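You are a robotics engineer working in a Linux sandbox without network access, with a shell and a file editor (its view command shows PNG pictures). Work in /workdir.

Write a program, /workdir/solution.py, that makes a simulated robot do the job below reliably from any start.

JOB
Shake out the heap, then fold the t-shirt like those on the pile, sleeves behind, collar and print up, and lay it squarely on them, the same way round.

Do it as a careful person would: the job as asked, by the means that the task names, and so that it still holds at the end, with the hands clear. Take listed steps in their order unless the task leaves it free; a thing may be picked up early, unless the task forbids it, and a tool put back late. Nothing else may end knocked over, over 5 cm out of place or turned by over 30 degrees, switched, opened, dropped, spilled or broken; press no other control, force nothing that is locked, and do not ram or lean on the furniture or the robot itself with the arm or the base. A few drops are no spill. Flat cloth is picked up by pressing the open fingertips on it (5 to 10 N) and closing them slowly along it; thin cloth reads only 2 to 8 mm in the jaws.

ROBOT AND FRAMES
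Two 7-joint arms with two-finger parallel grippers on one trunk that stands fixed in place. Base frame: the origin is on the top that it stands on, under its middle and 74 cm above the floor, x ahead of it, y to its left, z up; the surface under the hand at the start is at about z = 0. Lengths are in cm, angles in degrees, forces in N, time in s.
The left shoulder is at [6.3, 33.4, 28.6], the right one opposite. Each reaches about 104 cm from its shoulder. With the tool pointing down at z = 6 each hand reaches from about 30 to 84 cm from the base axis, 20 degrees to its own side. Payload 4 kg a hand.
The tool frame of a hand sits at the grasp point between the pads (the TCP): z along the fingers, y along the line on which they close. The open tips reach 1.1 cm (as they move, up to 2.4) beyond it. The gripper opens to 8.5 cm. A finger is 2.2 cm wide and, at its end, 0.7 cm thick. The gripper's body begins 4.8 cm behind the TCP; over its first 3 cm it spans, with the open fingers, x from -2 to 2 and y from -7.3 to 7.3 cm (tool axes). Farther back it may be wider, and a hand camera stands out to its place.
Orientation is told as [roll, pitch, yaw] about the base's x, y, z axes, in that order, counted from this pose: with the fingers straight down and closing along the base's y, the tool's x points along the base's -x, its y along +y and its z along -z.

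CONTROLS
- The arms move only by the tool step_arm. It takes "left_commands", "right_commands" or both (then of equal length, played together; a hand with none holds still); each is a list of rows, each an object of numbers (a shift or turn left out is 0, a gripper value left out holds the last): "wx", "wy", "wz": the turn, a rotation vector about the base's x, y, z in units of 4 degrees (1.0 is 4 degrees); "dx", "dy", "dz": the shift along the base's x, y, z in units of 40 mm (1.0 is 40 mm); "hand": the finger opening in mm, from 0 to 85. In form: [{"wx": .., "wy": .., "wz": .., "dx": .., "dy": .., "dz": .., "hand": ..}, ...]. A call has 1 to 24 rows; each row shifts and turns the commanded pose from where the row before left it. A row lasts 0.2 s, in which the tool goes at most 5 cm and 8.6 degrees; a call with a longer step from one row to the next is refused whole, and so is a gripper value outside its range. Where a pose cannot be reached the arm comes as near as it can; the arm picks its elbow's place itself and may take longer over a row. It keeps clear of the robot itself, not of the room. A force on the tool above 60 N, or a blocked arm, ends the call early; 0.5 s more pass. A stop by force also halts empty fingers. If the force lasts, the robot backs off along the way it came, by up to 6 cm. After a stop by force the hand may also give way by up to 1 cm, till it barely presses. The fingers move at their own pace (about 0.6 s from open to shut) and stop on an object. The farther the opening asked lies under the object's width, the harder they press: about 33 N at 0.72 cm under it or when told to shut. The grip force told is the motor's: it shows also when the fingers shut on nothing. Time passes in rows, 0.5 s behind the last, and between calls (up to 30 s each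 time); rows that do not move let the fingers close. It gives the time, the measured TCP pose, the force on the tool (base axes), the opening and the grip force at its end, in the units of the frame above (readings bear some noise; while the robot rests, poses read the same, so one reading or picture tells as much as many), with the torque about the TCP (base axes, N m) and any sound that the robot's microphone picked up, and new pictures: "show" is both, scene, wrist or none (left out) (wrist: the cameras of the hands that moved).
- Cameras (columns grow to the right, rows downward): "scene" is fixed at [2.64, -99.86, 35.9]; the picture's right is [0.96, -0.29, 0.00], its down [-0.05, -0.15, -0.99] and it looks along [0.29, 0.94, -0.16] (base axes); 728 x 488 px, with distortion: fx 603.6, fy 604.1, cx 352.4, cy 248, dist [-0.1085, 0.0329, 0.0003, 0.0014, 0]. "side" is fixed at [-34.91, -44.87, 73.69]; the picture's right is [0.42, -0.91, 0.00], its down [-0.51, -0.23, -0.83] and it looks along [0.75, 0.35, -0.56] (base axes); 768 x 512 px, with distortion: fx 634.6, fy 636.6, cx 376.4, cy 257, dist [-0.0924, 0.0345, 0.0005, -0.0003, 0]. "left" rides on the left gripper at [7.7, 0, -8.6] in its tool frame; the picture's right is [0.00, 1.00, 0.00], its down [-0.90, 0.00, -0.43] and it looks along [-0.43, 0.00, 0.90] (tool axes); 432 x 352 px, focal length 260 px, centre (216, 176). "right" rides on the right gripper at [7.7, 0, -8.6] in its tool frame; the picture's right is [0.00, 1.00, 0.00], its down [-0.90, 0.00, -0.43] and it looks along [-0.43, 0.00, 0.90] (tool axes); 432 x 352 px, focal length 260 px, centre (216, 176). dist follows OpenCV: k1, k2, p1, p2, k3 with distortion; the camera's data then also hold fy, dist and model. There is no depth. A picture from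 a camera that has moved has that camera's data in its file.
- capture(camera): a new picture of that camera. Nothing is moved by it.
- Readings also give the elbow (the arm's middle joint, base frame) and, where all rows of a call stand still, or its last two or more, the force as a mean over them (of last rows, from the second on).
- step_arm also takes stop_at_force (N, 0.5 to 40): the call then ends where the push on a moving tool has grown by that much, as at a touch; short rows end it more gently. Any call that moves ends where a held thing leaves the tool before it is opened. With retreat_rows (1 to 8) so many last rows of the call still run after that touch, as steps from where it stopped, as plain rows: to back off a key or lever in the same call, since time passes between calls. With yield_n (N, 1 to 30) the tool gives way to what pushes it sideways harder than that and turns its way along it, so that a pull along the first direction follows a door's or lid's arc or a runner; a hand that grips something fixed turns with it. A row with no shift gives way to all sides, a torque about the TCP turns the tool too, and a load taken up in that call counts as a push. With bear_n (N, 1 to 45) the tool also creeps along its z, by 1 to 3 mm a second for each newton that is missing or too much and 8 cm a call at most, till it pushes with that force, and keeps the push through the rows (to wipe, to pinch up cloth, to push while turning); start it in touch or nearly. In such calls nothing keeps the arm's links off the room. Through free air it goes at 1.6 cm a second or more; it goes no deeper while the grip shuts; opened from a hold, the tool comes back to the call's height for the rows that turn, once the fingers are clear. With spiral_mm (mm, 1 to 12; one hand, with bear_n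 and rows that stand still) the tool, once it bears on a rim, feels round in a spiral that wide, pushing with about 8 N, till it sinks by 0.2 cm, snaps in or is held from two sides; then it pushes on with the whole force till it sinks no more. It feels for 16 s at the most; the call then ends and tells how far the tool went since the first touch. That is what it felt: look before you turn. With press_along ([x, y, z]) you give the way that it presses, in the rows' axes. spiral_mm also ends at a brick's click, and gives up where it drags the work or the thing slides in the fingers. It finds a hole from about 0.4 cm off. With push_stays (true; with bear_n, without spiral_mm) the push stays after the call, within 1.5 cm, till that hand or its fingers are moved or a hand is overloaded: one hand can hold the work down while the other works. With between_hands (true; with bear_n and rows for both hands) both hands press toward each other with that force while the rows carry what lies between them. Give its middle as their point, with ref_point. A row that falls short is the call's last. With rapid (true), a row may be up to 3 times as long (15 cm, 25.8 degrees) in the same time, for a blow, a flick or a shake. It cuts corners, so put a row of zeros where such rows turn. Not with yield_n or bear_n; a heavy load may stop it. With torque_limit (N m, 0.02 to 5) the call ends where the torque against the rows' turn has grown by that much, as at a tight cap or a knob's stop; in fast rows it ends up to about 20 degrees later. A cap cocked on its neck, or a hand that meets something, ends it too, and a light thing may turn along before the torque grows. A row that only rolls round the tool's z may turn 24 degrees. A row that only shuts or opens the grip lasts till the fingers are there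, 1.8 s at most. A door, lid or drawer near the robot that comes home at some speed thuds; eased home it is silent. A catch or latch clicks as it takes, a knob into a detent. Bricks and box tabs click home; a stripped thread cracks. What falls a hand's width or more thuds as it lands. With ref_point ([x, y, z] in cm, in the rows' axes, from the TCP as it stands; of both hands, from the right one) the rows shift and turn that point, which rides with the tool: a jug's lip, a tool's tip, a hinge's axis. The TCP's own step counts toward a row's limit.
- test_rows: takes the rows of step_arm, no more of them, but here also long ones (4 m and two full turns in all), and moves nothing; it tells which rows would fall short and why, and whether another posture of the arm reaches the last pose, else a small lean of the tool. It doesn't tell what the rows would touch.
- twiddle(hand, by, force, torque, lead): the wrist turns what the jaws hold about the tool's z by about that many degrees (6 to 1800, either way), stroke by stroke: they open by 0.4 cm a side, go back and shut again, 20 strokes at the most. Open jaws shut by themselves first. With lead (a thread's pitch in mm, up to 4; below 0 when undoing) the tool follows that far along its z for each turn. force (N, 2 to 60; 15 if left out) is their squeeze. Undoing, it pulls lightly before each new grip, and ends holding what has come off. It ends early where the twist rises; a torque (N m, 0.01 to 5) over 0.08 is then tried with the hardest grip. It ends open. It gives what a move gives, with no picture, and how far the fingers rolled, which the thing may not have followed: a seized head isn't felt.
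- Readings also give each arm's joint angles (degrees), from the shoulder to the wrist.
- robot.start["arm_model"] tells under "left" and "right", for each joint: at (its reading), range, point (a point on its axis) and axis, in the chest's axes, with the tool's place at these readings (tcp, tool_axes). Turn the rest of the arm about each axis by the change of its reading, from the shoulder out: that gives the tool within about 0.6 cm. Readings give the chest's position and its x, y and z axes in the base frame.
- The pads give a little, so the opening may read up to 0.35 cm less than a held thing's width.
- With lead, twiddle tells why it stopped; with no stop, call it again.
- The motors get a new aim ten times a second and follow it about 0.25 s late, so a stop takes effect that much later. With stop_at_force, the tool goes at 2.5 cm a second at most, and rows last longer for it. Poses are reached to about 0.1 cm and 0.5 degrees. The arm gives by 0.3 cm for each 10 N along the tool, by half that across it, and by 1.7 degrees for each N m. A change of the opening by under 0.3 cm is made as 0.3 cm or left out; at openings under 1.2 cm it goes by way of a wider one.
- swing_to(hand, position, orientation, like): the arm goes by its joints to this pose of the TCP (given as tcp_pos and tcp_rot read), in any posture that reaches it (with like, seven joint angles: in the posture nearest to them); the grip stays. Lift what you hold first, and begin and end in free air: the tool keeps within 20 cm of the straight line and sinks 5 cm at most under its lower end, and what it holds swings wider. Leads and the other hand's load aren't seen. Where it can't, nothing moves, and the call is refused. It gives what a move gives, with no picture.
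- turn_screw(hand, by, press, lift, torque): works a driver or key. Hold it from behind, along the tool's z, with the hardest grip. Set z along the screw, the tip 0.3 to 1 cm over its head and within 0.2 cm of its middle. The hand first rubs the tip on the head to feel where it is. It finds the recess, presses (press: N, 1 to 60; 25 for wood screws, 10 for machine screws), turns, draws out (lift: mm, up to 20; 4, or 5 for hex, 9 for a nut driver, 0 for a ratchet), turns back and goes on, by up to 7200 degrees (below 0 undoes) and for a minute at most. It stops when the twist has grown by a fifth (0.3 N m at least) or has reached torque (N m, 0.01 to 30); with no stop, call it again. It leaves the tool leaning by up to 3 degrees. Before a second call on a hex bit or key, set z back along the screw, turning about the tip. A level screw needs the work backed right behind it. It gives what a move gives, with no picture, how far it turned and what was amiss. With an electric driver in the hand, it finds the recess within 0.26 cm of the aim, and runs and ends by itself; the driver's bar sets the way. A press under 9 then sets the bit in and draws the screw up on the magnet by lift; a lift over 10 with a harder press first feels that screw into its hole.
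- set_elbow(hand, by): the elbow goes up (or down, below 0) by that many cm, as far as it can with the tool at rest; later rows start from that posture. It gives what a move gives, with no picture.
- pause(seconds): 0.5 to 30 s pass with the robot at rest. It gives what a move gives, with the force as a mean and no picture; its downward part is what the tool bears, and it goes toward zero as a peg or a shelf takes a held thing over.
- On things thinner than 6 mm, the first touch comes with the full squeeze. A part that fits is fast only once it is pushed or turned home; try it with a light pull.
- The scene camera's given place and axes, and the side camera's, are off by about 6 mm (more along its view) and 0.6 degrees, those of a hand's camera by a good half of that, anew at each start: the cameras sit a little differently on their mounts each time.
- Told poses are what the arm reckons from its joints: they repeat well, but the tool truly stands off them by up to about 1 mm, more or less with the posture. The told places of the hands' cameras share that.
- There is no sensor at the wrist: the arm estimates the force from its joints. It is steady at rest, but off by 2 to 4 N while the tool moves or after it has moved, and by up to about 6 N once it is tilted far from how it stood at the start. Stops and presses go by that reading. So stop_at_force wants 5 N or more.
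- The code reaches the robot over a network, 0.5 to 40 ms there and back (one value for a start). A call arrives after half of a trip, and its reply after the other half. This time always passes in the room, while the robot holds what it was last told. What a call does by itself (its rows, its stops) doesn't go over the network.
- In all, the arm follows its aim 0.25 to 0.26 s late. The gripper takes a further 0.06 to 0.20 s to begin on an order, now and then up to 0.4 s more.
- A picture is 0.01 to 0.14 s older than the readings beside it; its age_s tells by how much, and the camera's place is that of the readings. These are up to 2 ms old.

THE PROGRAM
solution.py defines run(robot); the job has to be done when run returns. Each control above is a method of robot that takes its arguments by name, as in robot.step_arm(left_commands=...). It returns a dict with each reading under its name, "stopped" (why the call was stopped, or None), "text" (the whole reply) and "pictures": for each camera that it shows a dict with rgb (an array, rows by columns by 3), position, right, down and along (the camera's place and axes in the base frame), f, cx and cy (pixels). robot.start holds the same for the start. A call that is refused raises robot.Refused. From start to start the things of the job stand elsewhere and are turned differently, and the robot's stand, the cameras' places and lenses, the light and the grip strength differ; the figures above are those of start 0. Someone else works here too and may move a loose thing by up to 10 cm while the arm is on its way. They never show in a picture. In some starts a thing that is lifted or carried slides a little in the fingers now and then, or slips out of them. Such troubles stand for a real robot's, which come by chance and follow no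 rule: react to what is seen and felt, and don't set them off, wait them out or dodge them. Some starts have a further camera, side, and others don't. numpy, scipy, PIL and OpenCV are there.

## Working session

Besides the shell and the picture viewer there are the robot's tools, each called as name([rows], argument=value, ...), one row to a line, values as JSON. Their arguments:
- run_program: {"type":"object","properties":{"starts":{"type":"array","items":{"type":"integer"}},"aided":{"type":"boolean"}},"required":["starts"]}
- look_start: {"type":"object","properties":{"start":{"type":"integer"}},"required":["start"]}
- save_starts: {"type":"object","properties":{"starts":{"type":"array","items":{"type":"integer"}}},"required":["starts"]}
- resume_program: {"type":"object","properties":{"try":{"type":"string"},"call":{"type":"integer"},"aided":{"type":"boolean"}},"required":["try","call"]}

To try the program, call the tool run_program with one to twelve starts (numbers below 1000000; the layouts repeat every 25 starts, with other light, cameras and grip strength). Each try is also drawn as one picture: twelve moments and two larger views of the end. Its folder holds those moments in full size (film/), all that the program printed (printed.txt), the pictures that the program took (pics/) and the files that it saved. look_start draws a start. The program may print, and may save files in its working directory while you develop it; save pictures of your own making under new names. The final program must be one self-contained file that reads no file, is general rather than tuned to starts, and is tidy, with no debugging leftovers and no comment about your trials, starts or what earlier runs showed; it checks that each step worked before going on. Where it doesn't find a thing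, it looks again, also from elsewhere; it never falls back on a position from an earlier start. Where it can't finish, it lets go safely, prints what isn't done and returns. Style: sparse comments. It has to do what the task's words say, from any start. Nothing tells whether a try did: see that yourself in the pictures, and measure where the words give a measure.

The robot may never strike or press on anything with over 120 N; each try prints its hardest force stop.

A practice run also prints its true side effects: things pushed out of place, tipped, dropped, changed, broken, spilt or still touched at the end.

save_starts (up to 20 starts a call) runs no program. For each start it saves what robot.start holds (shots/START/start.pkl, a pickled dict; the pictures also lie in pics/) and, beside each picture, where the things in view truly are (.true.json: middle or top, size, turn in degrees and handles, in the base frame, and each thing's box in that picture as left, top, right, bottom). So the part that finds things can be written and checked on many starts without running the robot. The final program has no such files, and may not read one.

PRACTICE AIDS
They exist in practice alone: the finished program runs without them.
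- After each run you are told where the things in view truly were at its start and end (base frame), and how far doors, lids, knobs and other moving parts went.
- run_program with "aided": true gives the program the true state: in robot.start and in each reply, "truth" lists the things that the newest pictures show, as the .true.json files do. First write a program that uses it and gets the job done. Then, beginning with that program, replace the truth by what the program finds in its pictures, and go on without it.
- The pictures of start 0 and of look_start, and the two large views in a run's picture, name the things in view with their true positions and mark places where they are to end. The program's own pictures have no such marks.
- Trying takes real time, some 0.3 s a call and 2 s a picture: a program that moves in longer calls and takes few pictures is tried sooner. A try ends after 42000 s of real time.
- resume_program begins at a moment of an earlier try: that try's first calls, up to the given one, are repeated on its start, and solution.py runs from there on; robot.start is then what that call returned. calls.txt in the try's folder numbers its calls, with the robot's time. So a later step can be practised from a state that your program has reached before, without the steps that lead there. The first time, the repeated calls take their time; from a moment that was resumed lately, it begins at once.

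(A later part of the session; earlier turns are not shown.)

run_program(starts=[626,627,628,633,635,643,644,649,609,612,20,21], aided=true)

```text
start 626: the program ran to its end; ended at 212 s after 69 calls; force stops 0; side effects: none; picture: runs/042_start626/film.png
truly, at the start (base frame, cm): rumpled teal t-shirt middle [1.0, -16.6, 3.2], its own corners (two of the hem, then the upper outer ends) [[-3.3, -23.3, 0.1], [0.3, -17.0, 0.1], [11.9, -18.4, 0.1], [-8.5, -16.5, 0.1]], the middle of its top edge [7.8, -11.1, 0.5], 20% lying open; folded teal t-shirt middle [28.1, -40.4, 3.6], turned -51.0 degrees; folded teal t-shirt middle [28.1, -40.7, 1.5], turned -53.0 degrees; shirt board middle [27.7, -40.3, 0.3], turned -52.0 degrees; box of coloured card middle [58.4, -94.4, 2.9], turned -135.0 degrees
truly, at the end (base frame, cm): rumpled teal t-shirt middle [1.0, -16.6, 3.2], its own corners (two of the hem, then the upper outer ends) [[-3.3, -23.3, 0.1], [0.3, -17.0, 0.1], [11.9, -18.4, 0.1], [-8.5, -16.5, 0.1]], the middle of its top edge [7.8, -11.1, 0.5], 20% lying open; folded teal t-shirt middle [27.8, -40.6, 3.6], turned -51.0 degrees; folded teal t-shirt middle [27.9, -40.8, 1.5], turned -53.0 degrees; shirt board middle [27.5, -40.5, 0.3], turned -52.0 degrees

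start 627: the program ran to its end; ended at 269 s after 100 calls; force stops 0; side effects: none; picture: runs/042_start627/film.png
truly, at the start (base frame, cm): rumpled teal t-shirt middle [13.8, 12.1, 3.2], its own corners (two of the hem, then the upper outer ends) [[9.0, 18.5, 0.1], [13.7, 12.9, 0.1], [8.3, 2.6, 0.1], [17.2, 21.0, 0.1]], the middle of its top edge [16.6, 3.9, 0.5], 21% lying open
truly, at the end (base frame, cm): rumpled teal t-shirt middle [13.8, 12.1, 3.2], its own corners (two of the hem, then the upper outer ends) [[9.0, 18.5, 0.1], [13.7, 12.9, 0.1], [8.3, 2.6, 0.1], [17.2, 21.0, 0.1]], the middle of its top edge [16.6, 3.9, 0.5], 21% lying open; folded teal t-shirt middle [-23.9, -12.3, 3.6], turned -106.0 degrees; folded teal t-shirt middle [-24.0, -11.8, 1.5], turned -111.0 degrees; shirt board middle [-23.8, -11.7, 0.3], turned -111.0 degrees

start 628: the program ran to its end; ended at 195 s after 77 calls; force stops 0; side effects: none; picture: runs/042_start628/film.png
truly, at the start (base frame, cm): rumpled teal t-shirt middle [16.1, 8.4, 3.2], its own corners (two of the hem, then the upper outer ends) [[10.7, 14.2, 0.1], [16.0, 9.1, 0.1], [11.6, -1.7, 0.1], [18.6, 17.5, 0.1]], the middle of its top edge [19.7, 0.4, 0.5], 20% lying open
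truly, at the end (base frame, cm): rumpled teal t-shirt middle [16.1, 8.4, 3.2], its own corners (two of the hem, then the upper outer ends) [[10.7, 14.2, 0.1], [16.0, 9.1, 0.1], [11.6, -1.7, 0.1], [18.6, 17.5, 0.1]], the middle of its top edge [19.7, 0.4, 0.5], 20% lying open; folded teal t-shirt middle [-23.4, -11.4, 3.6], turned -157.0 degrees; folded teal t-shirt middle [-22.5, -11.7, 1.5], turned -159.0 degrees; shirt board middle [-22.6, -12.8, 0.3], turned -158.0 degrees

start 633: the program ran to its end; ended at 274 s after 117 calls; force stops 0; side effects: none; picture: runs/042_start633/film.png
truly, at the start (base frame, cm): rumpled teal t-shirt middle [17.0, 12.9, 3.2], its own corners (two of the hem, then the upper outer ends) [[11.0, 18.1, 0.1], [16.7, 13.6, 0.1], [13.7, 2.4, 0.1], [18.4, 22.3, 0.1]], the middle of its top edge [21.4, 5.4, 0.5], 20% lying open
truly, at the end (base frame, cm): rumpled teal t-shirt middle [17.0, 12.9, 3.2], its own corners (two of the hem, then the upper outer ends) [[11.0, 18.1, 0.1], [16.7, 13.6, 0.1], [13.7, 2.4, 0.1], [18.4, 22.3, 0.1]], the middle of its top edge [21.4, 5.4, 0.5], 20% lying open; folded teal t-shirt middle [-23.6, -13.1, 3.6], turned -150.0 degrees; folded teal t-shirt middle [-23.4, -13.0, 1.5], turned -153.0 degrees; shirt board middle [-23.2, -13.6, 0.3], turned -152.0 degrees; box of coloured card middle [-66.1, -37.1, 2.9], turned 135.0 degrees

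start 635: the program ran to its end; ended at 219 s after 71 calls; force stops 0; side effects: none; picture: runs/042_start635/film.png
truly, at the start (base frame, cm): rumpled teal t-shirt middle [2.1, -14.9, 3.2], its own corners (two of the hem, then the upper outer ends) [[-4.2, -19.7, 0.1], [1.4, -15.0, 0.1], [11.8, -20.3, 0.1], [-6.7, -11.6, 0.1]], the middle of its top edge [10.4, -12.1, 0.5], 21% lying open; folded teal t-shirt middle [26.5, -41.4, 3.6], turned -37.0 degrees; folded teal t-shirt middle [26.0, -40.9, 1.5], turned -40.0 degrees; shirt board middle [26.1, -41.5, 0.3], turned -39.0 degrees
truly, at the end (base frame, cm): rumpled teal t-shirt middle [2.1, -14.9, 3.2], its own corners (two of the hem, then the upper outer ends) [[-4.2, -19.7, 0.1], [1.4, -15.0, 0.1], [11.8, -20.3, 0.1], [-6.7, -11.6, 0.1]], the middle of its top edge [10.4, -12.1, 0.5], 21% lying open; folded teal t-shirt middle [26.0, -42.1, 3.6], turned -36.0 degrees; folded teal t-shirt middle [25.6, -41.3, 1.5], turned -39.0 degrees; shirt board middle [25.8, -41.9, 0.3], turned -38.0 degrees

start 643: the program ran to its end; ended at 263 s after 87 calls; force stops 0; side effects: tee board was pushed out of place; picture: runs/042_start643/film.png
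truly, at the start (base frame, cm): rumpled teal t-shirt middle [22.3, 16.2, 3.2], its own corners (two of the hem, then the upper outer ends) [[15.9, 20.9, 0.1], [22.0, 16.9, 0.1], [19.8, 5.5, 0.1], [23.0, 25.7, 0.1]], the middle of its top edge [27.3, 9.1, 0.5], 21% lying open
truly, at the end (base frame, cm): rumpled teal t-shirt middle [22.3, 16.2, 3.2], its own corners (two of the hem, then the upper outer ends) [[15.9, 20.9, 0.1], [22.0, 16.9, 0.1], [19.8, 5.5, 0.1], [23.0, 25.7, 0.1]], the middle of its top edge [27.3, 9.1, 0.5], 21% lying open; folded teal t-shirt middle [-25.3, -12.5, 3.6], turned -104.0 degrees; folded teal t-shirt middle [-25.7, -12.3, 1.5], turned -106.0 degrees; shirt board middle [-25.3, -12.3, 0.3], turned -105.0 degrees; box of coloured card middle [-66.1, -37.1, 2.9], turned 135.0 degrees

start 644: the program ran to its end; ended at 338 s after 161 calls; force stops 0; side effects: tee board was pushed out of place; picture: runs/042_start644/film.png
truly, at the start (base frame, cm): rumpled teal t-shirt middle [14.0, 6.4, 3.2], its own corners (two of the hem, then the upper outer ends) [[8.0, 11.6, 0.1], [13.8, 7.1, 0.1], [10.6, -4.1, 0.1], [15.5, 15.7, 0.1]], the middle of its top edge [18.4, -1.1, 0.5], 21% lying open
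truly, at the end (base frame, cm): rumpled teal t-shirt middle [14.0, 6.4, 3.2], its own corners (two of the hem, then the upper outer ends) [[8.0, 11.6, 0.1], [13.8, 7.1, 0.1], [10.6, -4.1, 0.1], [15.5, 15.7, 0.1]], the middle of its top edge [18.4, -1.1, 0.5], 21% lying open; folded teal t-shirt middle [-23.6, -12.9, 3.6], turned -149.0 degrees; folded teal t-shirt middle [-23.4, -12.9, 1.5], turned -151.0 degrees; shirt board middle [-23.3, -12.8, 0.3], turned -150.0 degrees

start 649: the program ran to its end; ended at 281 s after 106 calls; force stops 0; side effects: none; picture: runs/042_start649/film.png
truly, at the start (base frame, cm): rumpled teal t-shirt middle [13.0, 17.8, 3.2], its own corners (two of the hem, then the upper outer ends) [[9.5, 24.9, 0.1], [13.0, 18.5, 0.1], [5.8, 9.4, 0.1], [17.9, 25.8, 0.1]], the middle of its top edge [14.2, 9.1, 0.5], 21% lying open
truly, at the end (base frame, cm): rumpled teal t-shirt middle [13.0, 17.8, 3.2], its own corners (two of the hem, then the upper outer ends) [[9.5, 24.9, 0.1], [13.0, 18.5, 0.1], [5.8, 9.4, 0.1], [17.9, 25.8, 0.1]], the middle of its top edge [14.2, 9.1, 0.5], 21% lying open; folded teal t-shirt middle [-19.4, -12.2, 3.6], turned -146.0 degrees; folded teal t-shirt middle [-19.5, -12.1, 1.5], turned -149.0 degrees; shirt board middle [-19.3, -11.8, 0.3], turned -147.0 degrees

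start 609: the program ran to its end; ended at 272 s after 137 calls; force stops 0; side effects: none; picture: runs/042_start609/film.png
truly, at the start (base frame, cm): rumpled teal t-shirt middle [17.0, 12.8, 3.2], its own corners (two of the hem, then the upper outer ends) [[10.4, 17.2, 0.1], [16.7, 13.5, 0.1], [15.0, 1.9, 0.1], [17.2, 22.3, 0.1]], the middle of its top edge [22.3, 5.9, 0.5], 21% lying open
truly, at the end (base frame, cm): rumpled teal t-shirt middle [17.0, 12.8, 3.2], its own corners (two of the hem, then the upper outer ends) [[10.4, 17.2, 0.1], [16.7, 13.5, 0.1], [15.0, 1.9, 0.1], [17.2, 22.3, 0.1]], the middle of its top edge [22.3, 5.9, 0.5], 21% lying open; folded teal t-shirt middle [-22.6, -8.7, 3.6], turned -130.0 degrees; folded teal t-shirt middle [-22.1, -8.3, 1.5], turned -132.0 degrees; shirt board middle [-22.5, -8.3, 0.3], turned -131.0 degrees

start 612: the program ran to its end; ended at 267 s after 121 calls; force stops 0; side effects: none; picture: runs/042_start612/film.png
truly, at the start (base frame, cm): rumpled teal t-shirt middle [12.7, 14.4, 3.2], its own corners (two of the hem, then the upper outer ends) [[5.3, 17.2, 0.1], [12.3, 15.0, 0.1], [13.3, 3.3, 0.1], [10.8, 23.6, 0.1]], the middle of its top edge [19.5, 8.9, 0.5], 20% lying open
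truly, at the end (base frame, cm): rumpled teal t-shirt middle [12.7, 14.4, 3.2], its own corners (two of the hem, then the upper outer ends) [[5.3, 17.2, 0.1], [12.3, 15.0, 0.1], [13.3, 3.3, 0.1], [10.8, 23.6, 0.1]], the middle of its top edge [19.5, 8.9, 0.5], 20% lying open; folded teal t-shirt middle [-17.7, -14.0, 3.6], turned -147.0 degrees; folded teal t-shirt middle [-17.7, -13.9, 1.5], turned -150.0 degrees; shirt board middle [-17.6, -13.7, 0.3], turned -149.0 degrees

start 20: the program ran to its end; ended at 295 s after 113 calls; force stops 0; side effects: none; picture: runs/042_start20/film.png
truly, at the start (base frame, cm): rumpled teal t-shirt middle [14.2, 4.9, 3.2], its own corners (two of the hem, then the upper outer ends) [[7.6, 9.3, 0.1], [13.8, 5.6, 0.1], [12.1, -6.0, 0.1], [14.5, 14.3, 0.1]], the middle of its top edge [19.4, -2.1, 0.5], 20% lying open
truly, at the end (base frame, cm): rumpled teal t-shirt middle [14.2, 4.9, 3.2], its own corners (two of the hem, then the upper outer ends) [[7.6, 9.3, 0.1], [13.8, 5.6, 0.1], [12.1, -6.0, 0.1], [14.5, 14.3, 0.1]], the middle of its top edge [19.4, -2.1, 0.5], 20% lying open; folded teal t-shirt middle [-19.6, -16.9, 3.6], turned -157.0 degrees; folded teal t-shirt middle [-19.2, -16.2, 1.5], turned -159.0 degrees; shirt board middle [-19.4, -16.5, 0.3], turned -158.0 degrees; magenta stopper middle [-11.5, -18.0, -24.2], turned -135.0 degrees

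start 21: the program ran to its end; ended at 244 s after 84 calls; force stops 0; side effects: none; picture: runs/042_start21/film.png
truly, at the start (base frame, cm): rumpled teal t-shirt middle [19.7, 14.4, 3.2], its own corners (two of the hem, then the upper outer ends) [[14.9, 20.7, 0.1], [19.6, 15.2, 0.1], [14.4, 4.7, 0.1], [22.9, 23.3, 0.1]], the middle of its top edge [22.7, 6.2, 0.5], 21% lying open
truly, at the end (base frame, cm): rumpled teal t-shirt middle [19.7, 14.4, 3.2], its own corners (two of the hem, then the upper outer ends) [[14.9, 20.7, 0.1], [19.6, 15.2, 0.1], [14.4, 4.7, 0.1], [22.9, 23.3, 0.1]], the middle of its top edge [22.7, 6.2, 0.5], 21% lying open; folded teal t-shirt middle [-18.0, -15.5, 3.6], turned -110.0 degrees; folded teal t-shirt middle [-18.2, -15.2, 1.5], turned -112.0 degrees; shirt board middle [-18.1, -15.1, 0.3], turned -111.0 degrees
```

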